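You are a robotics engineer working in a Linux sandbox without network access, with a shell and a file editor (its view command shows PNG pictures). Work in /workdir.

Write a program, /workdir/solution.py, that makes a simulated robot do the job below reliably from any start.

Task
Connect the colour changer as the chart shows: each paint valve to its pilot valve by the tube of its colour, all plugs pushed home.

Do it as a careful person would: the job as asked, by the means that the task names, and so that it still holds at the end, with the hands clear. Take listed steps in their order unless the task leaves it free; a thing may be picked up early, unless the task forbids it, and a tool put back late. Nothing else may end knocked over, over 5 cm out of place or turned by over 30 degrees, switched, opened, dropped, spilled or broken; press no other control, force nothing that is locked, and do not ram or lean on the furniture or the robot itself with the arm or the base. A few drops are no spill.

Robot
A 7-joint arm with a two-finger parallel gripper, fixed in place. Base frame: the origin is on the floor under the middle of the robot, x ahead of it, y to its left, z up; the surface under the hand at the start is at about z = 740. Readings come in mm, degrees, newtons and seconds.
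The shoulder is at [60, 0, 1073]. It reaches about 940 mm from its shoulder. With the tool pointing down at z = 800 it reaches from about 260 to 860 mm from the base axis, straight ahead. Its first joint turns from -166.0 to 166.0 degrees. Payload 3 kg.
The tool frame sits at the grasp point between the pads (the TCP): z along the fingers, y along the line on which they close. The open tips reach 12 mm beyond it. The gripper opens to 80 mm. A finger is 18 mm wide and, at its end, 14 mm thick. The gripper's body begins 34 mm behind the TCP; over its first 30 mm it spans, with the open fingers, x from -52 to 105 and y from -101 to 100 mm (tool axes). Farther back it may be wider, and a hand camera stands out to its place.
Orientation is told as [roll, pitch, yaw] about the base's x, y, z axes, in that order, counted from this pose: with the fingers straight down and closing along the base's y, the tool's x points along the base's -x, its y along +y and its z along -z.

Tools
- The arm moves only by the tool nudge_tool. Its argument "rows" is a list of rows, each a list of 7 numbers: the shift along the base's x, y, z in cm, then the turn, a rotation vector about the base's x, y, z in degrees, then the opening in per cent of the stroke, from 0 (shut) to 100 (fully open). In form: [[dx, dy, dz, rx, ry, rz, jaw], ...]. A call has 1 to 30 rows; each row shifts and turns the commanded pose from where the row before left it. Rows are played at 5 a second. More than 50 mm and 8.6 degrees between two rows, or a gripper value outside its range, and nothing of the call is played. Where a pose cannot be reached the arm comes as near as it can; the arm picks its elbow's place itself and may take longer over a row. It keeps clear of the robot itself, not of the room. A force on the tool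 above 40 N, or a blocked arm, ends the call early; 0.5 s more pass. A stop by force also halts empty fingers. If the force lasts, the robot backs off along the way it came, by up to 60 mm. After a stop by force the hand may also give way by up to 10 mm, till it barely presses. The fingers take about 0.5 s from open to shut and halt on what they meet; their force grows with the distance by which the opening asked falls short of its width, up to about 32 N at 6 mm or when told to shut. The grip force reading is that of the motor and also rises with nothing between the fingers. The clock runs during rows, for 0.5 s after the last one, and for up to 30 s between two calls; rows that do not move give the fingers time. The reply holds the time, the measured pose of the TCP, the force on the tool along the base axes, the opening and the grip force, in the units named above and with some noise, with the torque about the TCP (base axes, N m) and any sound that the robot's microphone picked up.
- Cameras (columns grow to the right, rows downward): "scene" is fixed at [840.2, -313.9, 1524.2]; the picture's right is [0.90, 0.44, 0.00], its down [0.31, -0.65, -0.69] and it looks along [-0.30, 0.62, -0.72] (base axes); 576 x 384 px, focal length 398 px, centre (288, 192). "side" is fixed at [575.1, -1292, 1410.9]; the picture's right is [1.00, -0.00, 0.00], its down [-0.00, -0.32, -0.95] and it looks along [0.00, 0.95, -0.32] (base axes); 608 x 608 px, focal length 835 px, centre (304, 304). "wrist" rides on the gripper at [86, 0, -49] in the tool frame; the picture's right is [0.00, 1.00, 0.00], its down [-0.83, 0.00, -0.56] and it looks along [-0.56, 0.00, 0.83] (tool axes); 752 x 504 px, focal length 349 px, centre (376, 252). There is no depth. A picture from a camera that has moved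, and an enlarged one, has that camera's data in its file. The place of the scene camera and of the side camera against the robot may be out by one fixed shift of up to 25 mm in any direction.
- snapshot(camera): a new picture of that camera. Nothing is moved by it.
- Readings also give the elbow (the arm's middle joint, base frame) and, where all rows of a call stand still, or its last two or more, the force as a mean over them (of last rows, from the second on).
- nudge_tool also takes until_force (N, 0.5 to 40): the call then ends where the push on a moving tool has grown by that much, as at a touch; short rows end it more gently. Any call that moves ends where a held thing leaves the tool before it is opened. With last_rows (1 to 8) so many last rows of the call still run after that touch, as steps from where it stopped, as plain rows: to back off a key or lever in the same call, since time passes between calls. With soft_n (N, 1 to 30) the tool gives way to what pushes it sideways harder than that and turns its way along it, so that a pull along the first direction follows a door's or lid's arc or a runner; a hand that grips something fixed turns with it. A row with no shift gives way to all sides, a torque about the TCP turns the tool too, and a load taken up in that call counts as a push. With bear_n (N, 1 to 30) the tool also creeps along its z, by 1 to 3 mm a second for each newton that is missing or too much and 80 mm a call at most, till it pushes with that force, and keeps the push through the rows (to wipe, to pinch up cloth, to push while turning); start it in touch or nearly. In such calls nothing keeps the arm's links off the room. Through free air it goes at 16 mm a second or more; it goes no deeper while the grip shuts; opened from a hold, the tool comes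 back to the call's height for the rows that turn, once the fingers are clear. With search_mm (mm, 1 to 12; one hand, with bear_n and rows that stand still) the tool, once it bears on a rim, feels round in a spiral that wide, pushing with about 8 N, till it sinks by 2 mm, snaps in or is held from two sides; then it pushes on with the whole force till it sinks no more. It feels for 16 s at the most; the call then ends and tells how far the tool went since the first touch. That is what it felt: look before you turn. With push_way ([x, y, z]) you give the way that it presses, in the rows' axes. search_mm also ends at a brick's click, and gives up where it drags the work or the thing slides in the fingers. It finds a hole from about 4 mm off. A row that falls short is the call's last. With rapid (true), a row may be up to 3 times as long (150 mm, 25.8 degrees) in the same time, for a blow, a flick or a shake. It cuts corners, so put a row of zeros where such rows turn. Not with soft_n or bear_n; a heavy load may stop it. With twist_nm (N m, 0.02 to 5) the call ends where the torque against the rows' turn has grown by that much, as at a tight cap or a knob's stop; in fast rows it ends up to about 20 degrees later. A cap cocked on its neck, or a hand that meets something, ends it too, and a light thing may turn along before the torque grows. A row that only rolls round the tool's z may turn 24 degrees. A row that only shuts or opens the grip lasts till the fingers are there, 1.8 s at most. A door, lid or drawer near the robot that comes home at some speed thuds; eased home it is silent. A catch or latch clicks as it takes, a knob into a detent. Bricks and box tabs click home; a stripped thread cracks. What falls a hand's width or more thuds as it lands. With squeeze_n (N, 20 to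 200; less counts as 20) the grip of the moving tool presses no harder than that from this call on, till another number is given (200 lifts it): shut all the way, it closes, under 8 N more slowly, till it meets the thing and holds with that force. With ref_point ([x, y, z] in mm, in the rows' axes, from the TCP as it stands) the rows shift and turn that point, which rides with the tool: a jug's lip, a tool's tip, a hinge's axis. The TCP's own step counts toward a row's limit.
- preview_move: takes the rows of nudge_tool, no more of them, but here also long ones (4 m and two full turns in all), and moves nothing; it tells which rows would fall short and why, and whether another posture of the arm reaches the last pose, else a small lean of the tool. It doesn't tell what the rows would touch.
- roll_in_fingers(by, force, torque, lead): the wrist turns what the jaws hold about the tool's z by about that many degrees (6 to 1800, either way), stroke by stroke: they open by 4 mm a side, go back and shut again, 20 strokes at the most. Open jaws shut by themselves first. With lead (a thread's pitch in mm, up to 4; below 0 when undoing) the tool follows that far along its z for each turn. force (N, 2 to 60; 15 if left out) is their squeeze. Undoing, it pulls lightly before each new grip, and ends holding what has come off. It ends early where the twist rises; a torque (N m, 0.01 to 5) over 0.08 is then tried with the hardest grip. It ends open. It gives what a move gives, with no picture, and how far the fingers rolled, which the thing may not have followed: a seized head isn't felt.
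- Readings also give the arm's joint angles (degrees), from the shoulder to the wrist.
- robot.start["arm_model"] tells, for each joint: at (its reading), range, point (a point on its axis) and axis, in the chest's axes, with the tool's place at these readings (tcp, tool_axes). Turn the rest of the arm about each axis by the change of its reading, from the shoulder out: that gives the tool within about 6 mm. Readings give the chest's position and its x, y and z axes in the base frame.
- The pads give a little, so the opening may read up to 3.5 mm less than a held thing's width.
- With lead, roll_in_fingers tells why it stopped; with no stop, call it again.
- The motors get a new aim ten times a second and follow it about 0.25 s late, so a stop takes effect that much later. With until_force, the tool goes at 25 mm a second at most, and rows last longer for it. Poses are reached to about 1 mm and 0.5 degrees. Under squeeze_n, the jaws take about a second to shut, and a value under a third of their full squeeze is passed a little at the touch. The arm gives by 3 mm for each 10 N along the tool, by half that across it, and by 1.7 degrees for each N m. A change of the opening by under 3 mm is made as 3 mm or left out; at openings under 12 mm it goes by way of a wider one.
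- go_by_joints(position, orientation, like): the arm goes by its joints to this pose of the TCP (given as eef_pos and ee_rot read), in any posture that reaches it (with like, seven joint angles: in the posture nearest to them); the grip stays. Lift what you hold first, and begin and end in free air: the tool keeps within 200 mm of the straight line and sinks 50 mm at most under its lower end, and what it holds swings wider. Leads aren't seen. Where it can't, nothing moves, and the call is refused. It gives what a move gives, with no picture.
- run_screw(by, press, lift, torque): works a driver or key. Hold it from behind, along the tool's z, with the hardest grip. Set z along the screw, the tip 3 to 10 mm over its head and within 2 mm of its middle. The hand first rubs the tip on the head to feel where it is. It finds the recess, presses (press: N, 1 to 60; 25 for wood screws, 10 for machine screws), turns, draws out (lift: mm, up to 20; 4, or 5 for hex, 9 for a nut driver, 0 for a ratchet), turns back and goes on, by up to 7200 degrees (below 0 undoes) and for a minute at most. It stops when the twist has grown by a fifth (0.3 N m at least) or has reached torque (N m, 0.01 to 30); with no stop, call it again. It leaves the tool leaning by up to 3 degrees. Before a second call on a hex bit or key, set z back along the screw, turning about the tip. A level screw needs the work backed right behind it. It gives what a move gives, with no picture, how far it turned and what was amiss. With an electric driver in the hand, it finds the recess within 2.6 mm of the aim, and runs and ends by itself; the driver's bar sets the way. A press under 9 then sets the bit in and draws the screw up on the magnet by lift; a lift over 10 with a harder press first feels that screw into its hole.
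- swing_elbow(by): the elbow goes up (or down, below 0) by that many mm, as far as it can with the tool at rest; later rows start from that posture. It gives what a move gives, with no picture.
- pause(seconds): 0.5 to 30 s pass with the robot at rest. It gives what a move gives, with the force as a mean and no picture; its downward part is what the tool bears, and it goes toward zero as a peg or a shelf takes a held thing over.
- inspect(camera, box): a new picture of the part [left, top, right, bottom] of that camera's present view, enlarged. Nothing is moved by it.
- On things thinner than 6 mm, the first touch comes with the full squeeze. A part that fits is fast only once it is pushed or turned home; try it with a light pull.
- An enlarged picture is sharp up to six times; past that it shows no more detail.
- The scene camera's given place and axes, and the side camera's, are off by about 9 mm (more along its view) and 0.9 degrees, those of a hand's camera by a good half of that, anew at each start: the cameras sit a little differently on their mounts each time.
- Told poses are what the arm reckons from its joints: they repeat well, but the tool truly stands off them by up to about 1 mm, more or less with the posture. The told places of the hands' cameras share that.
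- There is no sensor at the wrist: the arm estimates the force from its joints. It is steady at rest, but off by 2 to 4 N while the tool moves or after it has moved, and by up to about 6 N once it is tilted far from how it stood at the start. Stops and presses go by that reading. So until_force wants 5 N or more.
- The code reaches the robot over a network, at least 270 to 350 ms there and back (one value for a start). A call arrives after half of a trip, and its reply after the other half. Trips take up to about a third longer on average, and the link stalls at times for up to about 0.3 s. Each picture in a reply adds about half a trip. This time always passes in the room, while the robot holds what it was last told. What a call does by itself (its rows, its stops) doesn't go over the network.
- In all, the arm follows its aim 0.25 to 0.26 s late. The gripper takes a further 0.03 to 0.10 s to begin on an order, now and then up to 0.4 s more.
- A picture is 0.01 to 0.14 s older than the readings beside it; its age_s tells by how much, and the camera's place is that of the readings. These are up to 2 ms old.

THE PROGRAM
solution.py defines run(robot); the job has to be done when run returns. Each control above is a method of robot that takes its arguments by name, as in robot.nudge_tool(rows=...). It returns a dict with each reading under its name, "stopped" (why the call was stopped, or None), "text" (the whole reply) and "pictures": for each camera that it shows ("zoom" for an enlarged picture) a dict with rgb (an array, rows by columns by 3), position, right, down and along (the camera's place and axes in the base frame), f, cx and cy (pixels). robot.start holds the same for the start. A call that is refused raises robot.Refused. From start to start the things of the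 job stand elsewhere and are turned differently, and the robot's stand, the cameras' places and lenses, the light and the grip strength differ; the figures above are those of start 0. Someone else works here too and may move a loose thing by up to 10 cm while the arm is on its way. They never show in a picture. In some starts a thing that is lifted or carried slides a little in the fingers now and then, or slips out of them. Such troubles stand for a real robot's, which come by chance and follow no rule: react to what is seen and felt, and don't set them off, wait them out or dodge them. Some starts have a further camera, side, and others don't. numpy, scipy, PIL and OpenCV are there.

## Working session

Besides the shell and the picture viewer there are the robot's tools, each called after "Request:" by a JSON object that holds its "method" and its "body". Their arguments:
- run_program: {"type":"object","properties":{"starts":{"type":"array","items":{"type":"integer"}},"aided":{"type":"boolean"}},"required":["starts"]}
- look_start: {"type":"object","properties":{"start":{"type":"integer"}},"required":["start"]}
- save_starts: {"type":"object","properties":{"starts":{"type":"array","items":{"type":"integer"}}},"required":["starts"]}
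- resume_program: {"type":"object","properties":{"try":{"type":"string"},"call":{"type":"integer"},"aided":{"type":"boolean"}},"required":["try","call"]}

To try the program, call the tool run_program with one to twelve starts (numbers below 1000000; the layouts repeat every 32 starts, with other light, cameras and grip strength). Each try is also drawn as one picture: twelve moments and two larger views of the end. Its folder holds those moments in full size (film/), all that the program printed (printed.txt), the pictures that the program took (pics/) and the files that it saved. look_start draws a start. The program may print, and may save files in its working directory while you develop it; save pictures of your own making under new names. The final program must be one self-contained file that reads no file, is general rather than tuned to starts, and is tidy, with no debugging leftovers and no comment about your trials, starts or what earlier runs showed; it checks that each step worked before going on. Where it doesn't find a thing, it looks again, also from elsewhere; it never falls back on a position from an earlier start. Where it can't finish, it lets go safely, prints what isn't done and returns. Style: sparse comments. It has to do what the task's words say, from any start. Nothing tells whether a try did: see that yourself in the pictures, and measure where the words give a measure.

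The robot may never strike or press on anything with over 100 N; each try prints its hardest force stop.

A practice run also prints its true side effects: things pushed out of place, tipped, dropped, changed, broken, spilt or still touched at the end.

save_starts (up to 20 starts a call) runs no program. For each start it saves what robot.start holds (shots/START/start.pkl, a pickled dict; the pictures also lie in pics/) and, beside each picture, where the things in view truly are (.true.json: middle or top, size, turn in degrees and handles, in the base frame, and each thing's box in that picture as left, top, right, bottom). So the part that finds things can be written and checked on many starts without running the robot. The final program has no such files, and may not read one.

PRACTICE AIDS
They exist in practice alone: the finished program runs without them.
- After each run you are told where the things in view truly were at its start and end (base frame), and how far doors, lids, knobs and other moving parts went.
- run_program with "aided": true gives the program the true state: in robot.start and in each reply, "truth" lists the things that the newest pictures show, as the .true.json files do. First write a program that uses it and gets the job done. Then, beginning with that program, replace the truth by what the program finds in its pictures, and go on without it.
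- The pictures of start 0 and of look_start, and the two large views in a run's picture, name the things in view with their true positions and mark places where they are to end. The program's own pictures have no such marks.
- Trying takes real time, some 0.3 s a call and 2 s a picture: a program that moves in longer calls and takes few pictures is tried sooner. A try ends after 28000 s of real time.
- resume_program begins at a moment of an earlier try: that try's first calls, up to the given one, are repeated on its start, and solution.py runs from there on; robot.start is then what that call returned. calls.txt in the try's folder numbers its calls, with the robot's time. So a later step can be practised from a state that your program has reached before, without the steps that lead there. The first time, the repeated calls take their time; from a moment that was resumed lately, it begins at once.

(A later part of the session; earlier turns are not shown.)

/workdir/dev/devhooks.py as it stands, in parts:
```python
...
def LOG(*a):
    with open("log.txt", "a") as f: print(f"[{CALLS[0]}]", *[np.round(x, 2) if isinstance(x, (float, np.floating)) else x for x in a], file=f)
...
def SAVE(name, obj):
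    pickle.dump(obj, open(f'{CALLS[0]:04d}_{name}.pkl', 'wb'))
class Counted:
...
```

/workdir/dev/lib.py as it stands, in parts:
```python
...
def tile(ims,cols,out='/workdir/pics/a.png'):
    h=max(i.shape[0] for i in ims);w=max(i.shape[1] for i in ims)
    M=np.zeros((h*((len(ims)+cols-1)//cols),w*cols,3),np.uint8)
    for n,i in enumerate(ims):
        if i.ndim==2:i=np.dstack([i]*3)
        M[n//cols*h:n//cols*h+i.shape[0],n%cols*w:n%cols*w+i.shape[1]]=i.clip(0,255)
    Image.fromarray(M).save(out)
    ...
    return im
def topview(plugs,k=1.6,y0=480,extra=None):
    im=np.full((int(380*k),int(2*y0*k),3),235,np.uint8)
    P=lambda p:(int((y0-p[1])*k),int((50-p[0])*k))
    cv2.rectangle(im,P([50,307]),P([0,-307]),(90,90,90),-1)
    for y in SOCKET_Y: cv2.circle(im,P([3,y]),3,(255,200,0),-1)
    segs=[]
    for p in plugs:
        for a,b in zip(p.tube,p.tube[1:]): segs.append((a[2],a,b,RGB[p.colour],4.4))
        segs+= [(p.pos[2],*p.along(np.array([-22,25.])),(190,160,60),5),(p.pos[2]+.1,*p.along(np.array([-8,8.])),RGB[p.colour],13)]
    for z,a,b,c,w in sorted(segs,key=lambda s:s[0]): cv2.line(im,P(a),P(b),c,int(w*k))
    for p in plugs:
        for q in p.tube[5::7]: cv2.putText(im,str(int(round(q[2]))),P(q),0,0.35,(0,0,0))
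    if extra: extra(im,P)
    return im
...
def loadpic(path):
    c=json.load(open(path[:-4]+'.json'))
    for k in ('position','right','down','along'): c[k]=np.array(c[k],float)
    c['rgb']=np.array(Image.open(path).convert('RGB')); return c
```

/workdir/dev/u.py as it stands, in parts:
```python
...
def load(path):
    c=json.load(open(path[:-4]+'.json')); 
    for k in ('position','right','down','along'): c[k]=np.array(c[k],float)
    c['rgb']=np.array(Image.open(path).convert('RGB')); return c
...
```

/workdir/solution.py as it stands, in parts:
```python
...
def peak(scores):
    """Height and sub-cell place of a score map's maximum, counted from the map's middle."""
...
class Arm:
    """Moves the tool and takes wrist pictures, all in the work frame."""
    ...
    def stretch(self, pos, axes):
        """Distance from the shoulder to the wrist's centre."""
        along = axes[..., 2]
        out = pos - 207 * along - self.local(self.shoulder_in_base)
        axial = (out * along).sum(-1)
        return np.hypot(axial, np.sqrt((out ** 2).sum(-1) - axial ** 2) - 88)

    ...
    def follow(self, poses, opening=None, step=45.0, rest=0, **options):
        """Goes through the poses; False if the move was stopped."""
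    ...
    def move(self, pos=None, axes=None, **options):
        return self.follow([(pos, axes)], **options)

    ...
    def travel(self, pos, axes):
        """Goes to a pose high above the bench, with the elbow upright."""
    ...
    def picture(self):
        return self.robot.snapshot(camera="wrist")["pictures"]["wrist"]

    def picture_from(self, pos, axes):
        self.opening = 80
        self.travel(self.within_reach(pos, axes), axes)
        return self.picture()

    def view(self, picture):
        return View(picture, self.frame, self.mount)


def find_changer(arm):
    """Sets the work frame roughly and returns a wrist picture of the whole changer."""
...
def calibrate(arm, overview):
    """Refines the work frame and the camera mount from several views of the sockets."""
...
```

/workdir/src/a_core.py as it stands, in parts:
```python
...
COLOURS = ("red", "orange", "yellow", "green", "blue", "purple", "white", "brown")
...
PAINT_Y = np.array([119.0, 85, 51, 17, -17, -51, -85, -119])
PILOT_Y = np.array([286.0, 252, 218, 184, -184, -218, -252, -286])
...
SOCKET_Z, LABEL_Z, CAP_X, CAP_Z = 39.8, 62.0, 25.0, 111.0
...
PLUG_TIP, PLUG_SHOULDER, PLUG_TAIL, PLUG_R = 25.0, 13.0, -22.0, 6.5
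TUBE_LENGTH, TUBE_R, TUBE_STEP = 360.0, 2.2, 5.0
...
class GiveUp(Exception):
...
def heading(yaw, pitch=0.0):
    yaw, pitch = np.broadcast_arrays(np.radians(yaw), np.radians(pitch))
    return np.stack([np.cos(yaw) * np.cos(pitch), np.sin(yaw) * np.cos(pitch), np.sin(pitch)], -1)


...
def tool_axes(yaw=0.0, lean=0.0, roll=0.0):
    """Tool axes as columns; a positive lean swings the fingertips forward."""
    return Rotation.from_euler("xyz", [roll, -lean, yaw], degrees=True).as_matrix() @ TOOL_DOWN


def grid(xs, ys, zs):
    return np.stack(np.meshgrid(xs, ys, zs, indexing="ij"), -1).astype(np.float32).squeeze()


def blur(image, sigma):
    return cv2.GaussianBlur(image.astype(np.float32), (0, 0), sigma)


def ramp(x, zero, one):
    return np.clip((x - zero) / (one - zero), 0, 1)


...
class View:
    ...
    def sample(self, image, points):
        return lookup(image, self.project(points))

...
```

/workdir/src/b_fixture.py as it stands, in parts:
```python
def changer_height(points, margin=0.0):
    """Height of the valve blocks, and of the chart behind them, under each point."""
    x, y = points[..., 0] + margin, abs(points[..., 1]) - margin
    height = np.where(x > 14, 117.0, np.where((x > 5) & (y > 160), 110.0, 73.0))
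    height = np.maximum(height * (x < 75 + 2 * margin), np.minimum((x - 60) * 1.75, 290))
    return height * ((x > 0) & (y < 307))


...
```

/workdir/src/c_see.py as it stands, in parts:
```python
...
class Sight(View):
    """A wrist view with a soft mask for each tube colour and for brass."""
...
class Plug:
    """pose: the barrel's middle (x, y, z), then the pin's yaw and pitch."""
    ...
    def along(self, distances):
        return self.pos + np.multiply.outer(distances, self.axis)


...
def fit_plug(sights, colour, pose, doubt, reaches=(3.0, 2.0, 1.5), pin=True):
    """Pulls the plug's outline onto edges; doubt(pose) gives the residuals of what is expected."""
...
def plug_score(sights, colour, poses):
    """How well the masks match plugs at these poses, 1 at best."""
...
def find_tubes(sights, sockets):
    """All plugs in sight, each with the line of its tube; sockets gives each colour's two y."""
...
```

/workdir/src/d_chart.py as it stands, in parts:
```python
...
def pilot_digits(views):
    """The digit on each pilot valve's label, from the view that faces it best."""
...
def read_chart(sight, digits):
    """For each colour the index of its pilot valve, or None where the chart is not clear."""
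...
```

View /workdir/pics/a.png

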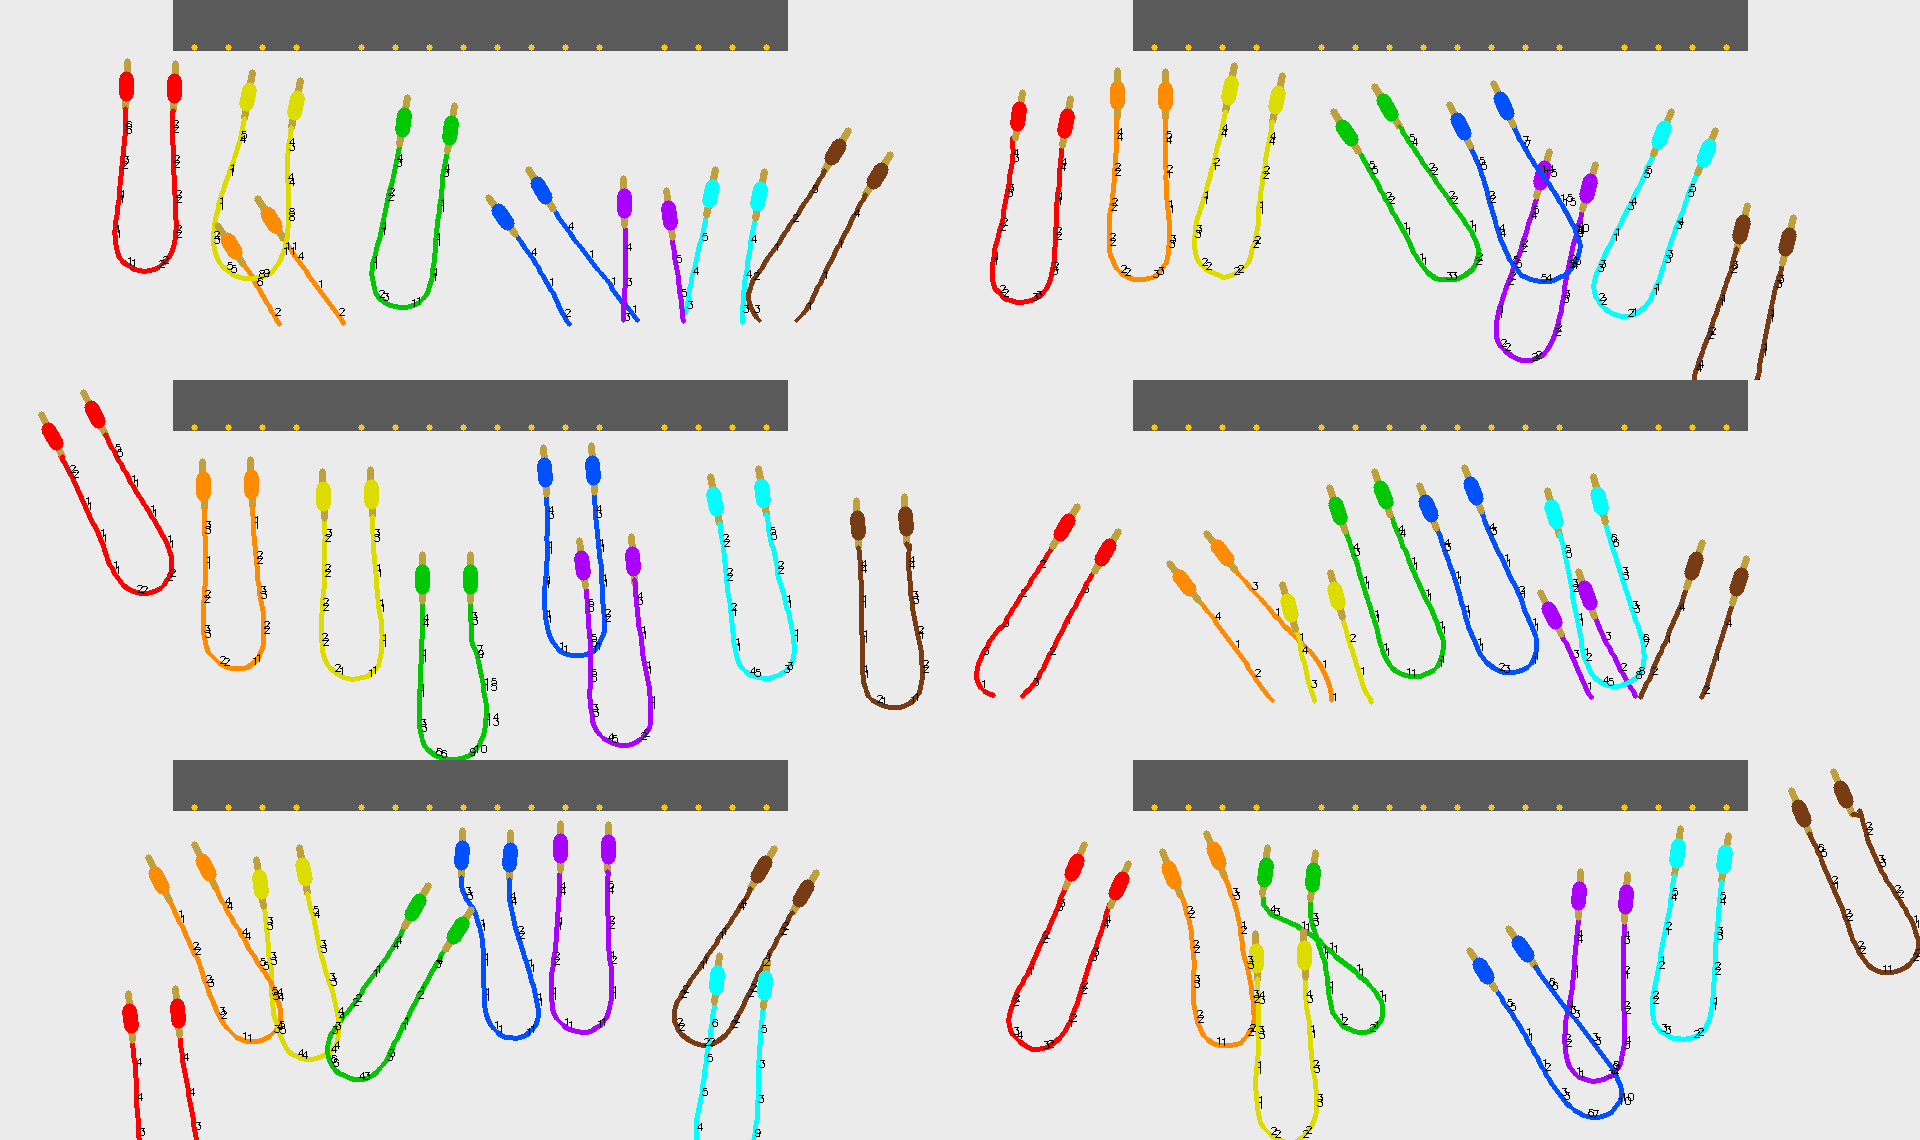

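```bash
cd /workdir && ls runs/008_start6/pics | head -20 && head -12 runs/008_start6/calls.txt | cut -c1-200 && cat > src/e_plan.py <<'E'
LEAN, REACH = 25.0, 700.0
GRIP_BACK, GRIP_ABOVE = 5.5, 9.2
HAND = np.array([(x * u, y * v, z) for x, y, z in ((9, 28, 12), (10, 40, -24), (20, 102, -34), (20, 102, -70),
                                                   (28, 102, -110))
                 for u in (-1, 1) for v in (-1, -0.5, 0, 0.5, 1)]
                + [(x, y * v, z) for x, y, z in ((-52, 17, -48), (-52, 17, -86), (98, 45, -49), (113, 45, -70))
                   for v in (-1, 0, 1)])


class Grasp:
    def __init__(self, pos, yaw, lean, opening, cost=0.0):
        self.pos, self.yaw, self.lean, self.opening, self.cost = pos, yaw, lean, opening, cost
        self.axes = tool_axes(yaw, lean)


def hand_fits(arm, pos, axes):
    points = pos + HAND @ axes.T
    height = changer_height(points, 3)
    return arm.stretch(pos, axes) < REACH and not ((height > 0) & (points[:, 2] < height + 3)).any()


def beads(plugs, own=None, spare=(0, 0)):
    """Plugs and tubes as rows (x, y, z, radius, fixed), less a stretch of one plug's tube."""
    stations = np.arange(-20, 24, 3.0)
    radii = np.interp(stations, [-22, -14, -10, 10, 14], [3, 4.5, PLUG_R, PLUG_R, 2.5])
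    rows = [np.array([[-999.0, 0, 0, 0, 0]])]
    for plug in plugs:
        fixed = plug.socket is not None
        arc = TUBE_STEP * np.arange(len(plug.tube))
        tube = np.c_[plug.tube, np.full(len(arc), TUBE_R), fixed & (arc < 8)]
        if own and plug is own:
            tube = tube[(arc < spare[0]) | (arc > spare[1])]
        elif own and plug is own.mate:
            tube = tube[arc < TUBE_LENGTH - TUBE_STEP * len(own.tube)]
        rows.append(tube)
        if plug is not own or spare[0] > PLUG_TAIL:
            rows.append(np.c_[plug.along(stations), radii, np.full(len(radii), fixed)])
    rows = np.vstack(rows)
    rows[:, 2] = np.maximum(rows[:, 2], rows[:, 3])
    return rows


def crowding(grasp, things):
    """Cost of what the fingers would meet on their way in; over 3 means blocked."""
    x, y, z = ((things[:, :3] - grasp.pos) @ grasp.axes).T

    def gap(thickness):
        outside = np.stack([abs(x) - 9, abs(y) - grasp.opening / 2 - thickness, z - 12])
        return np.linalg.norm(outside.clip(0), axis=0) + outside.max(0).clip(None, 0) - things[:, 3]

    tip, flank = gap(14.5), gap(14.5 + 12 * ramp(z, -6, -24))
    hard = np.where(things[:, 4] > 0, flank, tip + 2 * ramp(things[:, 2], 10, 20)).min()
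    return max(3 - hard, 0) * 0.8 + max(10 - hard, 0) * 0.03 + max(-flank.min(), 0) * 0.05


def plug_grasp(arm, plug, things, skews=(0, -10, 10, -20, 20, -30, 30, -40, 40), backs=(GRIP_BACK, 3, 8.5)):
    """The best grasp from which a plug can be pushed home, or None."""
    best = None
    things = things[np.linalg.norm(things[:, :2] - plug.pos[:2], axis=1).argsort()[:250]]
    offsets = things[:, None, :3] - plug.along(np.arange(-20, 25, 4.0))
    covered = (np.linalg.norm(offsets[..., :2], axis=-1) < things[:, 3:4] + 3) & (offsets[..., 2] > 2)
    for skew in skews:
        yaw, slant = plug.pose[3] + skew, np.radians(abs(skew))
        opening = 2 * (PLUG_R / np.cos(slant) + 11 * np.tan(slant) + 2.5)
        for back in backs:
            cost = ((skew / 28) ** 2 + abs(back - GRIP_BACK) / 8 + (yaw / 75) ** 4 + (plug.pose[4] / 12) ** 2
                    + 2 * covered.any())
            if cost < (best.cost if best else 9):
                pos = plug.along(2 - back) - 2 * heading(yaw)
                pos[2] = GRIP_ABOVE + (pos[2] if pos[2] > PLUG_R + 2 else PLUG_R)
                grasp = Grasp(pos, yaw, LEAN, opening)
                grasp.cost = cost + crowding(grasp, things)
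                if grasp.cost < (best.cost if best else 9) and hand_fits(arm, pos, grasp.axes):
                    best = grasp
    return best


E
cat > src/h_job.py <<'E'
def read_wiring(arm):
    """For each colour the y of its paint valve's socket and of its pilot valve's."""
    def sight(pos, lean):
        return Sight(arm.picture_from(pos, tool_axes(0, lean)), arm.frame, arm.mount)

    for back, aside, up in ((0, 0, 0), (20, 50, 20), (20, -50, 20), (-10, 0, 40), (40, 0, -10)):
        blocks = [sight([-100 - back, y + aside / 3, 150], 22) for y in (-235, 235)]
        pilots = read_chart(sight([-40 - back, aside, 325 + up], 35), pilot_digits(blocks))
        if pilots:
            return {colour: (y, PILOT_Y[pilots[colour]]) for colour, y in zip(COLOURS, PAINT_Y)}
    raise GiveUp("the chart could not be read")


def survey(arm, sockets):
    stations = [([-130, y, 200], -12) if n % 2 else ([-60, y, 200], -27)
                for n, y in enumerate(np.linspace(-330, 330, 7))]
    if arm.pos[1] > 0:
        stations.reverse()
    sights = [Sight(arm.picture_from(pos, tool_axes(0, lean)), arm.frame, arm.mount) for pos, lean in stations]
    plugs = find_tubes(sights, sockets)
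    SAVE("survey", (arm.frame, arm.mount, [(p.colour, p.pose, p.tube, p.socket, p.score) for p in plugs]))  # DEV
    LOG("survey", len(plugs), "seated", [(p.colour, round(float(p.pos[0]), 1)) for p in plugs if p.socket is not None])  # DEV
    return plugs


def rise(arm, height=130.0):
    arm.move(np.r_[arm.pos[:2], max(height, arm.pos[2])])


def pick(arm, plug, grasp):
    hover = grasp.pos - 65 * grasp.axes[:, 2]
    arm.travel(np.r_[hover[:2], 150], grasp.axes)
    if not arm.move(hover, grasp.axes, rest=1):
        return False
    sight = Sight(arm.picture(), arm.frame, arm.mount)
    pose, support = fit_plug([sight], plug.colour, plug.pose, lambda p: (p - plug.pose) * [0.3, 0.3, 1, 0.1, 0.5])
    LOG("hover", pose - plug.pose, support, plug_score([sight, sight], plug.colour, pose))  # DEV
    arm.move(opening=grasp.opening)
    arm.move(grasp.pos, until_force=10)
    LOG("down", arm.pos - grasp.pos, arm.force)  # DEV
    if np.linalg.norm(arm.pos - grasp.pos) > 2.5:
        arm.move(hover)
        return False
    arm.move(opening=0, rest=1)
    LOG("shut", arm.width)  # DEV
    if not 9.5 < arm.width < 13.5:
        arm.move(opening=grasp.opening)
        arm.move(hover)
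        return False
    return True


def find_hole(view, y):
    cell = 0.15
    across, up = np.arange(-5.7, 5.71, cell), np.arange(-4.5, 11, cell)
    radius = np.hypot(across[:, None], up)
    template = blur((radius > 5.75) & (radius < 8.5), 2.5)
    reach = 30 * cell
    patch = view.sample(view.rgb, grid(0, y + np.arange(-5.7 - reach, 5.71 + reach, cell),
                                       SOCKET_Z + np.arange(-4.5 - reach, 11 + reach, cell)))
    score, shift = peak(cv2.matchTemplate(patch[..., 0] - patch[..., 2], template, cv2.TM_CCOEFF_NORMED))
    LOG("hole", score, shift * cell)  # DEV
    return np.array([0, y, SOCKET_Z]) + (score > 0.6) * np.r_[0, shift * cell]


def insert(arm, colour, y, grasp, back):
    axes = tool_axes(0, LEAN)
    held = np.array([back, 0, -GRIP_ABOVE])
    front = np.array([-14 - PLUG_TIP, y, SOCKET_Z - 12]) - held
    lifted = grasp.pos - 65 * grasp.axes[:, 2]
    arm.follow([(lifted, None), (np.r_[min(lifted[0], -70), lifted[1:]], None), (np.r_[-70, y, 75], axes), (np.r_[front[:2], 65], axes), (front, axes)], step=20, rest=2)
    zoom = arm.robot.inspect(camera="wrist", box=[253, 320, 499, 485])["pictures"]["zoom"]
    sight = Sight(zoom, arm.frame, arm.mount)
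    expected = np.r_[arm.pos + held, 0, 0]
    pose, support = fit_plug([sight], colour, expected, lambda p: (p - expected) * [0.5, 0.1, 0.1, 0.3, 0.05], reaches=(3, 2, 1, 0.6))
    LOG("held", pose - expected, support, arm.width)  # DEV
    hole = find_hole(sight, y)
    shift = hole - Plug(colour, pose).along(PLUG_TIP)
    mouth = front + shift
    LOG("shift", shift - [14, 0, 12])  # DEV
    arm.follow([(mouth - [8, 0, 0], None), (mouth - [3, 0, 0], None)], step=8)
    rest = arm.force
    arm.move(mouth + [7, 0, 0], step=2, until_force=12)
    LOG("entry", arm.pos - mouth, arm.force - rest)  # DEV
    if arm.pos[0] - mouth[0] < 3:
        arm.move(front)
        return False
    arm.move(mouth + [24, 0, 0], step=3, rest=2)
    LOG("push", arm.pos - mouth, arm.force - rest)  # DEV
    home = np.r_[arm.pos[0], mouth[1:]]
    arm.move(home - [4, 0, 0], step=4, rest=2)
    LOG("pull", arm.pos - mouth, arm.force - rest)  # DEV
    arm.move(home)
    arm.move(opening=19)
    arm.move(home - 60 * axes[:, 2], step=20)
    return True


def choose(arm, plugs, sockets):
    options = []
    for plug in plugs:
        if plug.socket is not None or plug.mate is None:
            continue
        grasp = plug_grasp(arm, plug, beads(plugs, plug, (-50, 25)))
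        if grasp is None:
            continue
        paint, pilot = sockets[plug.colour]
        if plug.mate.socket is not None:
            y, cost = paint + pilot - plug.mate.socket, -3
        else:
            left = (plug.pos - plug.mate.pos) @ (heading(plug.pose[3] + 90) + heading(plug.mate.pose[3] + 90)) > 0
            y = max(paint, pilot) if left else min(paint, pilot)
            last = abs(pilot) == abs(PILOT_Y).min()
            cost = (286 - abs(pilot)) / 34 + 1.5 * ((y == pilot) == last)
        LOG("  option", plug.colour, plug.pose, y, grasp.cost, cost)  # DEV
        if grasp.cost < 3.5:
            options.append((cost + grasp.cost, plug, grasp, y))
    return min(options, key=lambda o: o[0])[1:] if options else None


def run(robot):
    robot = Counted(robot)  # DEV
    arm = Arm(robot)
    calibrate(arm, find_changer(arm))
    sockets = read_wiring(arm)
    for _ in range(18):
        plugs = survey(arm, sockets)
        choice = choose(arm, plugs, sockets)
        if not choice:
            break
        plug, grasp, y = choice
        LOG("PICK", plug.colour, plug.pose, "to", y, grasp.pos, grasp.yaw, grasp.opening)  # DEV
        if pick(arm, plug, grasp):
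            if not insert(arm, plug.colour, y, grasp, (plug.pos - grasp.pos) @ heading(grasp.yaw)):
                arm.move([-90, y, 22])
                arm.move(opening=20)
        rise(arm)
E
cat > dev/build.sh <<'E'
#!/bin/bash
cd /workdir
if [ "$1" = final ]; then cat src/*.py | grep -v '# DEV$' > solution.py
else cat src/a_core.py dev/devhooks.py $(ls src/*.py | tail -n +2) > solution.py; fi
python3 -m py_compile solution.py && wc -l solution.py
E
chmod +x dev/build.sh; dev/build.sh
```

```text
000_scene.json
000_scene.png
000_side.json
000_side.png
000_wrist.json
000_wrist.png
002_wrist.json
002_wrist.png
005_wrist.json
005_wrist.png
009_wrist.json
009_wrist.png
012_wrist.json
012_wrist.png
015_wrist.json
015_wrist.png
017_wrist.json
017_wrist.png
020_wrist.json
020_wrist.png
1 3.2 s nudge_tool
2 3.6 s snapshot
3 5.6 s nudge_tool
4 5.9 s snapshot
5 8.5 s nudge_tool
6 11.1 s go_by_joints
7 11.5 s snapshot
8 14.1 s nudge_tool
9 15.4 s go_by_joints
10 15.8 s snapshot
11 18.2 s nudge_tool
12 18.5 s snapshot
967 solution.py
```

Request:
{"method": "run_program", "body": {"starts": [0,12,18,25]}}

```text
start 0: the program ran to its end; ended at 692 s after 398 calls; force stops 0; side effects: none; picture: runs/009_start0/film.png
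truly, at the start (base frame, mm): red tube middle [255.0, 347.0, 742.0]; red plug middle [307.0, 448.0, 746.0], turned -39.0 degrees; red plug middle [344.0, 417.0, 746.0], turned -39.0 degrees; orange tube middle [409.0, 408.0, 744.0]; orange plug middle [424.0, 525.0, 746.0], turned -18.0 degrees; orange plug middle [466.0, 501.0, 746.0], turned -19.0 degrees; yellow tube middle [449.0, 349.0, 745.0]; yellow plug middle [493.0, 450.0, 746.0], turned -36.0 degrees; yellow plug middle [533.0, 428.0, 746.0], turned -35.0 degrees; green tube middle [487.0, 274.0, 744.0]; green plug middle [588.0, 323.0, 746.0], turned -74.0 degrees; green plug middle [601.0, 277.0, 747.0], turned -78.0 degrees; blue tube middle [608.0, 223.0, 743.0]; blue plug middle [657.0, 329.0, 746.0], turned -47.0 degrees; blue plug middle [690.0, 293.0, 746.0], turned -47.0 degrees; purple tube middle [668.0, 171.0, 743.0]
truly, at the end (base frame, mm): red tube middle [559.0, 428.0, 761.0]; red plug middle [513.0, 516.0, 780.0], turned -44.0 degrees; red plug middle [606.0, 422.0, 780.0], turned -45.0 degrees; orange tube middle [465.0, 428.0, 757.0]; orange plug middle [561.0, 468.0, 780.0], turned -45.0 degrees; orange plug middle [458.0, 551.0, 748.0], turned -5.0 degrees; yellow tube middle [511.0, 393.0, 758.0]; yellow plug middle [490.0, 541.0, 780.0], turned -45.0 degrees; yellow plug middle [656.0, 375.0, 780.0], turned -45.0 degrees; green tube middle [567.0, 293.0, 755.0]; green plug middle [605.0, 389.0, 748.0], turned -55.0 degrees; green plug middle [680.0, 351.0, 780.0], turned -45.0 degrees; blue tube middle [727.0, 176.0, 766.0]; blue plug middle [705.0, 327.0, 780.0], turned -44.0 degrees; blue plug middle [871.0, 161.0, 780.0], turned -45.0 degrees; purple tube middle [699.0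, 181.0, 760.0]

start 12: the program ran to its end; ended at 697 s after 427 calls; force stops 0; side effects: none; picture: runs/009_start12/film.png
truly, at the start (base frame, mm): red tube middle [184.0, 515.0, 743.0]; red plug middle [249.0, 608.0, 746.0], turned -47.0 degrees; red plug middle [281.0, 572.0, 746.0], turned -47.0 degrees; orange tube middle [209.0, 308.0, 743.0]; orange plug middle [209.0, 421.0, 746.0], turned -12.0 degrees; orange plug middle [256.0, 411.0, 746.0], turned -12.0 degrees; yellow tube middle [253.0, 430.0, 746.0]; yellow plug middle [328.0, 514.0, 746.0], turned -55.0 degrees; yellow plug middle [355.0, 474.0, 746.0], turned -55.0 degrees; green tube middle [343.0, 302.0, 743.0]; green plug middle [419.0, 386.0, 746.0], turned -54.0 degrees; green plug middle [447.0, 347.0, 746.0], turned -54.0 degrees; blue tube middle [424.0, 137.0, 744.0]; blue plug middle [421.0, 250.0, 746.0], turned -9.0 degrees; blue plug middle [468.0, 241.0, 746.0], turned -12.0 degrees; purple tube middle [455.0, 72.0, 745.0]
truly, at the end (base frame, mm): red tube middle [268.0, 467.0, 753.0]; red plug middle [337.0, 552.0, 780.0], turned -45.0 degrees; red plug middle [286.0, 568.0, 747.0], turned -1.0 degrees; orange tube middle [343.0, 393.0, 761.0]; orange plug middle [385.0, 504.0, 780.0], turned -45.0 degrees; orange plug middle [454.0, 433.0, 780.0], turned -45.0 degrees; yellow tube middle [331.0, 427.0, 760.0]; yellow plug middle [312.0, 576.0, 780.0], turned -45.0 degrees; yellow plug middle [478.0, 409.0, 780.0], turned -45.0 degrees; green tube middle [413.0, 300.0, 753.0]; green plug middle [423.0, 406.0, 747.0], turned -27.0 degrees; green plug middle [502.0, 385.0, 780.0], turned -45.0 degrees; blue tube middle [548.0, 212.0,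 761.0]; blue plug middle [527.0, 362.0, 779.0], turned -45.0 degrees; blue plug middle [694.0, 196.0, 780.0], turned -45.0 degrees; purple tube middle [546.0, 175.0, 750.0]

start 18: the program ran to its end; ended at 716 s after 434 calls; force stops 0; side effects: none; picture: runs/009_start18/film.png
truly, at the start (base frame, mm): red tube middle [248.0, 618.0, 743.0]; red plug middle [321.0, 704.0, 746.0], turned -53.0 degrees; red plug middle [350.0, 666.0, 746.0], turned -53.0 degrees; orange tube middle [343.0, 556.0, 743.0]; orange plug middle [406.0, 650.0, 746.0], turned -46.0 degrees; orange plug middle [439.0, 615.0, 746.0], turned -46.0 degrees; yellow tube middle [411.0, 492.0, 743.0]; yellow plug middle [489.0, 574.0, 746.0], turned -56.0 degrees; yellow plug middle [516.0, 534.0, 746.0], turned -56.0 degrees; green tube middle [539.0, 349.0, 743.0]; green plug middle [541.0, 462.0, 746.0], turned -13.0 degrees; green plug middle [587.0, 451.0, 746.0], turned -13.0 degrees; blue tube middle [611.0, 275.0, 748.0]; blue plug middle [626.0, 386.0, 746.0], turned -20.0 degrees; blue plug middle [671.0, 370.0, 746.0], turned -20.0 degrees; purple tube middle [566.0, 217.0, 743.0]
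truly, at the end (base frame, mm): red tube middle [248.0, 618.0, 743.0]; red plug middle [321.0, 704.0, 746.0], turned -53.0 degrees; red plug middle [350.0, 666.0, 746.0], turned -53.0 degrees; orange tube middle [343.0, 556.0, 743.0]; orange plug middle [406.0, 650.0, 746.0], turned -46.0 degrees; orange plug middle [439.0, 615.0, 747.0], turned -46.0 degrees; yellow tube middle [472.0, 499.0, 761.0]; yellow plug middle [453.0, 646.0, 780.0], turned -45.0 degrees; yellow plug middle [619.0, 480.0, 780.0], turned -45.0 degrees; green tube middle [539.0, 349.0, 743.0]; green plug middle [541.0, 462.0, 746.0], turned -13.0 degrees; green plug middle [587.0, 451.0, 746.0], turned -13.0 degrees; blue tube middle [611.0, 275.0, 748.0]; blue plug middle [626.0, 386.0, 746.0], turned -20.0 degrees; blue plug middle [665.0, 371.0, 746.0], turned -17.0 degrees; purple tube middle [566.0, 217.0, 743.0]

start 25: the program ran to its end; ended at 617 s after 382 calls; force stops 1, the hardest at 45 N; side effects: none; picture: runs/009_start25/film.png
truly, at the start (base frame, mm): red tube middle [382.0, 534.0, 743.0]; red plug middle [394.0, 647.0, 746.0], turned -18.0 degrees; red plug middle [439.0, 632.0, 746.0], turned -18.0 degrees; orange tube middle [409.0, 406.0, 743.0]; orange plug middle [466.0, 504.0, 746.0], turned -43.0 degrees; orange plug middle [501.0, 471.0, 746.0], turned -43.0 degrees; yellow tube middle [486.0, 315.0, 743.0]; yellow plug middle [544.0, 412.0, 746.0], turned -43.0 degrees; yellow plug middle [579.0, 379.0, 746.0], turned -43.0 degrees; green tube middle [495.0, 187.0, 743.0]; green plug middle [555.0, 283.0, 746.0], turned -45.0 degrees; green plug middle [589.0, 249.0, 746.0], turned -45.0 degrees; blue tube middle [661.0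, 174.0, 743.0]; blue plug middle [718.0, 272.0, 746.0], turned -42.0 degrees; blue plug middle [753.0, 240.0, 746.0], turned -42.0 degrees; purple tube middle [627.0, 79.0, 744.0]
truly, at the end (base frame, mm): red tube middle [505.0, 403.0, 768.0]; red plug middle [514.0, 517.0, 780.0], turned -45.0 degrees; red plug middle [607.0, 422.0, 779.0], turned -45.0 degrees; orange tube middle [438.0, 377.0, 743.0]; orange plug middle [460.0, 487.0, 747.0], turned -20.0 degrees; orange plug middle [501.0, 472.0, 747.0], turned -28.0 degrees; yellow tube middle [509.0, 392.0, 760.0]; yellow plug middle [489.0, 540.0, 780.0], turned -45.0 degrees; yellow plug middle [655.0, 374.0, 780.0], turned -45.0 degrees; green tube middle [551.0, 333.0, 752.0]; green plug middle [528.0, 481.0, 747.0], turned -3.0 degrees; green plug middle [679.0, 350.0, 780.0], turned -46.0 degrees; blue tube middle [734.0, 137.0, 753.0]; blue plug middle [719.0, 276.0, 747.0], turned -19.0 degrees; blue plug middle [871.0, 161.0, 780.0], turned -45.0 degrees; purple tube middle [672.0, 57.0, 744.0]
```

View /workdir/runs/009_start0/film.png

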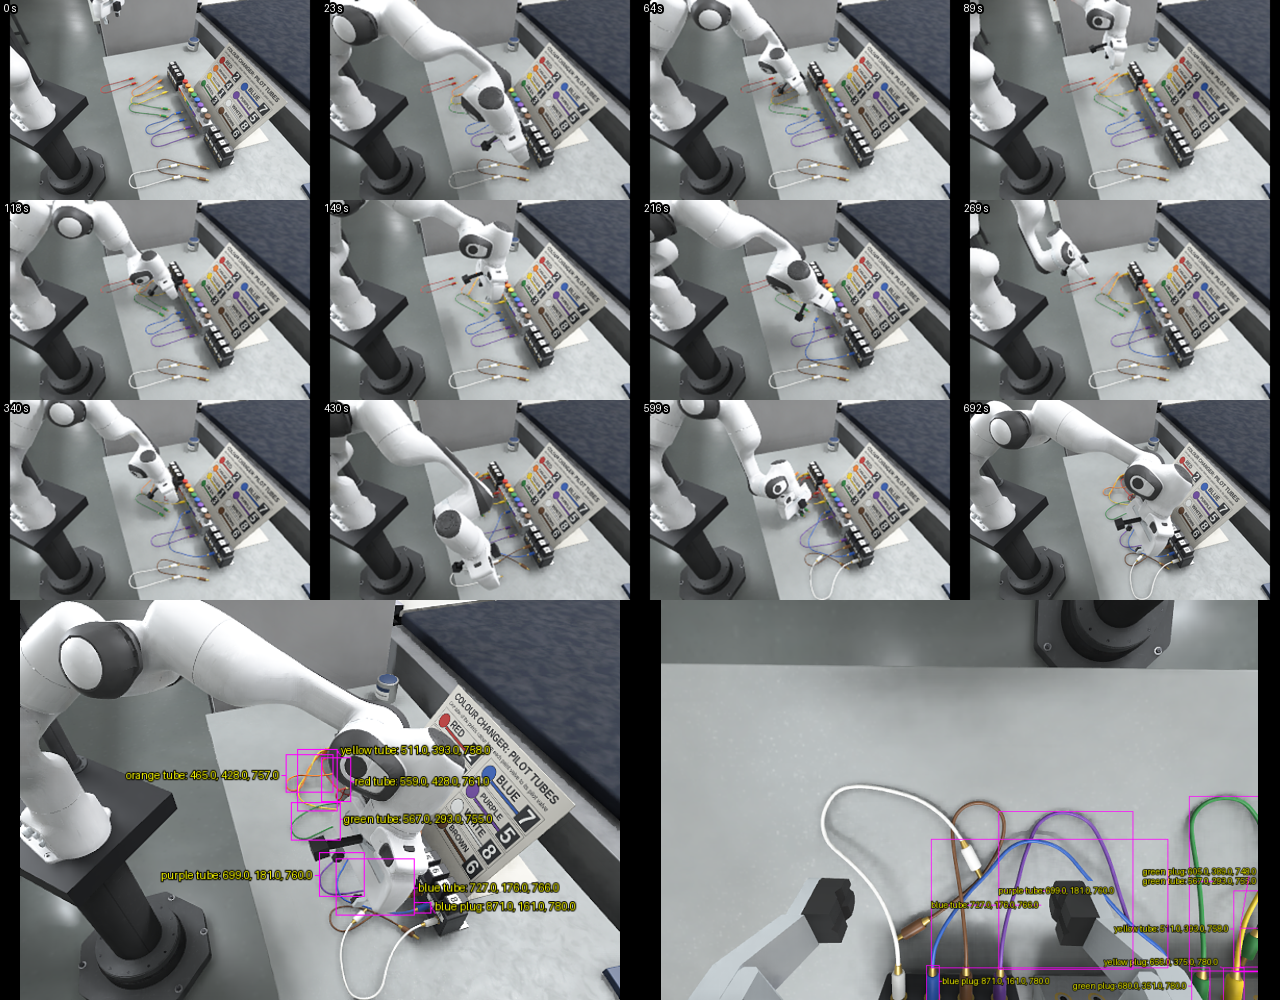

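```bash
cd /workdir; grep -v 'option\|cal ' runs/009_start0/log.txt | sed 's/seated.*//' | cut -c1-130 | head -150
```

```text
[20] chart [2 4 1 3 7 5 8 6] [97.7 98.2 96.9 96.5 97.6 98.8 96.  98.9] [0.  0.1 0.1 0.  0.1 0.2 0.1 0.4]
[34] survey 16 
[34] PICK yellow [-75.  220.    5.8   8.6   0.6] to 286.0 [-80.4 219.2  15.7] 8.63 18.0
[37] hover [ 2.3  0.2 -0.1 -0.2 -1.2] 0.72 0.81
[39] down [ 1.9 -1.4  0.8] [-1.5  0.2  0.9]
[40] shut 11.5
[42] held [-0.1 -0.  -0.4 -0.2  0.4] 0.61 11.5
[42] hole 0.91 [ 0.3 -0.1]
[42] shift [-1.2  1.5 -0.6]
[44] entry [ 6.1 -1.1  0.4] [-4.   0.7  1. ]
[45] push [15.8 -0.9  0.3] [-29.2  -1.4   6.5]
[46] pull [15.3 -0.9  0.2] [ 9.2  0.9 -3.8]
[65] survey 16 
[65] PICK yellow [-25.2 177.1   5.8   3.8  -1.1] to 51.0 [-30.7 176.7  15.7] 3.77 18.0
[68] hover [ 1.4  0.2  0.2 -0.2 -1.7] 0.69 0.83
[70] down [ 0.8  0.1 -0.1] [-1.8  0.8  1.8]
[71] shut 11.8
[73] held [ 0.5 -0.   0.5 -0.3 -1.4] 0.65 11.5
[73] hole 0.94 [0.3 0.3]
[73] shift [-0.9  0.1 -0.1]
[75] entry [6.7 0.2 0.3] [-3.9 -0.1  1.1]
[76] push [15.3  0.3 -0.6] [-30.2   1.8   7.6]
[77] pull [14.6  0.3 -0.4] [ 6.7 -2.9 -2.8]
[95] survey 16 
[95] PICK blue [-46.9 -30.3   5.7  -1.7   0.2] to -252.0 [-52.4 -30.1  15.7] -1.66 18.0
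[98] hover [ 1.4 -0.3 -0.1 -0.1  0.3] 0.92 0.55
[100] down [0.7 1.5 0.3] [-1.9  0.5  3.5]
[101] shut 11.5
[103] held [ 4.2 -0.2 -0.   0.2  1.9] 0.75 11.5
[103] hole 0.98 [-0.1  0.3]
[103] shift [-5.6 -1.5 -0.5]
[105] entry [ 7.7  1.4 -0.1] [-1.9 -1.1 -0.3]
[106] push [18.5  1.2 -0.2] [-21.5   6.8   4.5]
[107] pull [18.3  1.5 -0.4] [ 5.  -2.1 -0.5]
[125] survey 16 
[125] PICK blue [-72.1 -20.    5.6  45.2   0.4] to -17.0 [-76.2 -23.6  15.7] 35.15 22.08
[128] hover [1.6 1.1 0.1 0.1 0.1] 0.91 0.59
[130] down [ 1.1  1.  -0.4] [-1.8  2.   1.8]
[131] shut 11.8
[133] held [ 2.7 -0.3 -0.3  0.7  1.3] 0.76 11.8
[133] hole 0.98 [-0.1  0.2]
[133] shift [-3.9 -0.9  0.4]
[135] entry [ 7.3  0.7 -0.8] [-0.5  2.1  0.8]
[136] push [18.   1.1 -0.6] [-19.2   3.5   3.8]
[137] pull [17.7  1.2 -0.8] [ 9.8 -1.6 -2.9]
[155] survey 16 
[155] PICK red [-208.4  350.     5.4    4.8    0.9] to 252.0 [-213.9  349.5   15.7] 4.79 18.0
[158] hover [ 5.6  0.  -2.4  0.7  0.2] 0.98 0.6
[160] down [ 0.   0.1 -0.8] [-2.   1.1  2.9]
[161] shut 11.8
[163] held [ 3.8 -0.6  0.7  0.7  1.8] 0.76 11.8
[163] hole 0.97 [0.3 0.4]
[163] shift [-3.6 -0.6  0.4]
[165] entry [ 6.4  0.8 -1.5] [-1.4  0.8  1.9]
[166] push [16.7  0.9 -1.2] [-21.4   0.6   5.7]
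[167] pull [14.7  0.8 -1.5] [11.1  1.5 -1.3]
[185] survey 16 
[185] PICK red [-131.3  328.9    6.1   99.2    0.5] to 119.0 [-131.1  323.5   15.7] 79.22 26.84
[189] hover [-0.2  4.3 -1.7  0.2 -0. ] 0.99 0.55
[191] down [-0.6  0.  -0.3] [ 0.1 -0.4  1. ]
[192] shut 11.5
[194] held [13.6 -0.2 -1.2  0.2  1.4] 0.68 11.5
[194] hole 0.97 [0.1 0.2]
[194] shift [-12.9   0.8   1.7]
[196] entry [ 6.7 -0.6 -1.7] [ 0.4  0.  -0.3]
[197] push [20.8 -0.7 -1.7] [-9.6 -0.6  2. ]
[198] pull [19.3 -0.7 -1.8] [ 8.7 -1.3 -3.7]
[216] survey 16 
[216] PICK brown [ -83.6 -324.1    4.8  -32.1   -3.2] to -218.0 [ -88.3 -321.2   15.7] -32.08 18.0
[219] hover [ 2.9 -2.2 -0.2  1.3  0.8] 0.69 0.62
[221] down [-0.5  0.3 -1.1] [-1.   1.4  2.3]
[222] shut 11.8
[224] held [ 0.3 -0.   1.  -0.1 -1.4] 0.46 11.8
[224] hole 0.97 [ 0. -0.]
[224] shift [-0.2  0.2 -0.1]
[226] entry [ 4.8 -0.3 -0.7] [-5.7  1.6  1.4]
[227] push [13.5 -0.5 -0.8] [-33.7  10.6   6.4]
[228] pull [12.1 -0.2 -1. ] [ 8.4 -3.6 -1.9]
[246] survey 16 
[246] PICK white [-176.6 -286.6    5.9   -4.6    3. ] to -286.0 [-182.1 -286.1   15.7] -4.57 18.0
[249] hover [ 1.4 -0.3 -0.2 -0.9 -3.3] 0.76 0.55
[251] down [-1.3 -0.3 -1.1] [-0.2  1.1  2.3]
[252] shut 11.8
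[254] held [ 2.8 -0.   0.9 -0.5 -0.8] 0.8 11.8
[254] hole 0.98 [ 0.1 -0.1]
[254] shift [-1.8  1.6  0. ]
[256] entry [ 4.4 -1.4 -0.7] [-6.5  2.3  1.2]
[257] push [13.9 -1.8 -1.3] [-29.2  10.7   4.5]
[258] pull [11.2 -1.2 -0.9] [ 6.4 -3.2 -3.5]
[276] survey 16 
[276] PICK purple [-37.9 -80.5   5.8  -1.1   0.5] to -51.0 [-43.4 -80.4  15.7] -1.14 18.0
[279] hover [ 1.1 -0.2 -0.1 -0.   0.1] 0.91 0.51
[281] down [-1.6 -1.1 -0.6] [-0.9  0.9 -0.1]
[282] shut 11.8
[284] held [ 5.6 -0.6  0.2  0.4  2.1] 0.51 11.5
[284] hole 0.95 [-0.1  0.1]
[284] shift [-4.2  1.9 -0.3]
[286] entry [ 4.3 -1.7 -1. ] [-2.2  0.1  0.1]
[287] push [15.5 -1.8 -0.8] [-19.4   3.2   1.8]
[288] pull [13.1 -1.7 -0.7] [ 9.3 -1.5 -2.5]
[307] survey 16 
[307] PICK purple [ -37.1 -129.7    5.5  -10.     0.2] to -184.0 [ -42.5 -128.7   15.7] -10.05 18.0
[310] hover [ 1.6 -0.8 -0.1 -0.1  0.5] 0.91 0.56
[312] down [-0.4 -0.3 -0.5] [-2.2  0.9  1.5]
[313] shut 11.8
[315] held [ 5.1 -0.6 -1.4 -0.1  1.4] 0.72 11.8
[315] hole 0.98 [-0.3  0.1]
[315] shift [-4.9  0.5  1.2]
[317] entry [ 6.  -0.3 -0.3] [-0.8 -0.6 -0.9]
[318] push [17.4 -0.8 -0.6] [-18.    4.4   2.5]
[319] pull [16.1 -0.5 -0.4] [ 9.4 -3.  -3. ]
[337] survey 16 
[337] PICK green [-128.7   34.6    5.5  -55.7    1.1] to 17.0 [-131.8   39.1   15.7] -55.67 18.0
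[340] hover [ 2.4 -4.4 -1.9  0.6 -0.4] 0.93 0.64
[342] down [-0.8 -0.8 -0.7] [-1.3  1.3  1.9]
[343] shut 11.5
[345] held [ 4.2 -0.5 -0.5 -0.4  1.1] 0.74 11.5
[345] hole 0.98 [-0.1  0.4]
[345] shift [-3.7  0.6  0.4]
[347] entry [ 6.2 -0.4  0.2] [-1.1  0.4 -0.2]
[348] push [16.9 -0.3  0.1] [-20.9   2.7   5.4]
[349] pull [15.8 -0.3 -0. ] [ 8.2 -1.8 -0.7]
[368] survey 16 
[368] PICK orange [-52.8 344.6   5.7  38.9  -0.7] to 184.0 [-57.3 341.4  15.7] 28.91 22.08
[371] hover [ 1.2  0.9  0.2 -0.4 -0.4] 0.72 0.68
[373] down [-0.   0.2 -0.2] [ 0.  -0.4  2.8]
[374] shut 11.5
[376] held [ 2.5 -0.2 -0.1 -0.1  0.1] 0.63 11.5
[376] hole 0.96 [ 0.2 -0. ]
[376] shift [-2.9 -0.3  0.3]
[378] entry [ 5.6  0.7 -0.7] [-3.5 -1.3  1.7]
[379] push [16.2  0.8 -0.7] [-23.6  -1.8   5.6]
[380] pull [14.8  1.  -1.2] [ 9.1 -1.4 -4.2]
[398] survey 16 
```

```bash
cd /workdir/dev && cat >> lib.py <<'E'
def load_survey(f):
    frame,mount,L=pickle.load(open(f,'rb'));plugs=[]
    for c,pose,tube,sock,score in L:
        p=Plug(c,pose);p.tube=tube;p.socket=sock;p.score=score;plugs.append(p)
    for p in plugs: p.mate=next((q for q in plugs if q.colour==p.colour and q is not p),None)
    return frame,mount,plugs
def rundir(r): return glob.glob(f'/workdir/runs/*{r}')[0]
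def survey_pics(r,call,n=7):
    fs=sorted(glob.glob(rundir(r)+'/pics/*_wrist.png'),key=lambda f:int(os.path.basename(f).split('_')[0]))
    return [loadpic(f) for f in [f for f in fs if int(os.path.basename(f).split('_')[0])<=call][-n:]]
E
cat > seq.py <<'E'
from lib import *
r=sys.argv[1];a,b=(int(sys.argv[2]),int(sys.argv[3])) if len(sys.argv)>3 else (0,9999)
log=open(rundir(r)+'/log.txt').read().split('\n')
ims=[]
fs=[f for f in sorted(glob.glob(rundir(r)+'/*survey.pkl')) if a<=int(os.path.basename(f)[:4])<=b]
k=0.62 if len(fs)>8 else 0.95
for f in fs:
    n=int(os.path.basename(f)[:4]);im=topview(load_survey(f)[2],k,labels=False)
    t=[l for l in log if l.startswith(f'[{n}] PICK') or l.startswith(f'[{n}] DRAG')]
    cv2.putText(im,(' '.join(t[0].split())[:75] if t else str(n)),(3,im.shape[0]-6),0,0.42,(0,0,0));im[-1]=0;im[:,-1]=0
    ims.append(im)
tile(ims,3 if len(fs)>8 else 2)
E
sed -i 's/def topview(plugs,k=1.6,y0=480,extra=None)/def topview(plugs,k=1.6,y0=480,extra=None,labels=True)/; s/for q in p.tube\[5::7\]:/for q in p.tube[5::7] if labels else []:/' lib.py; python3 seq.py 009_start0
```

```text
(no output)
```

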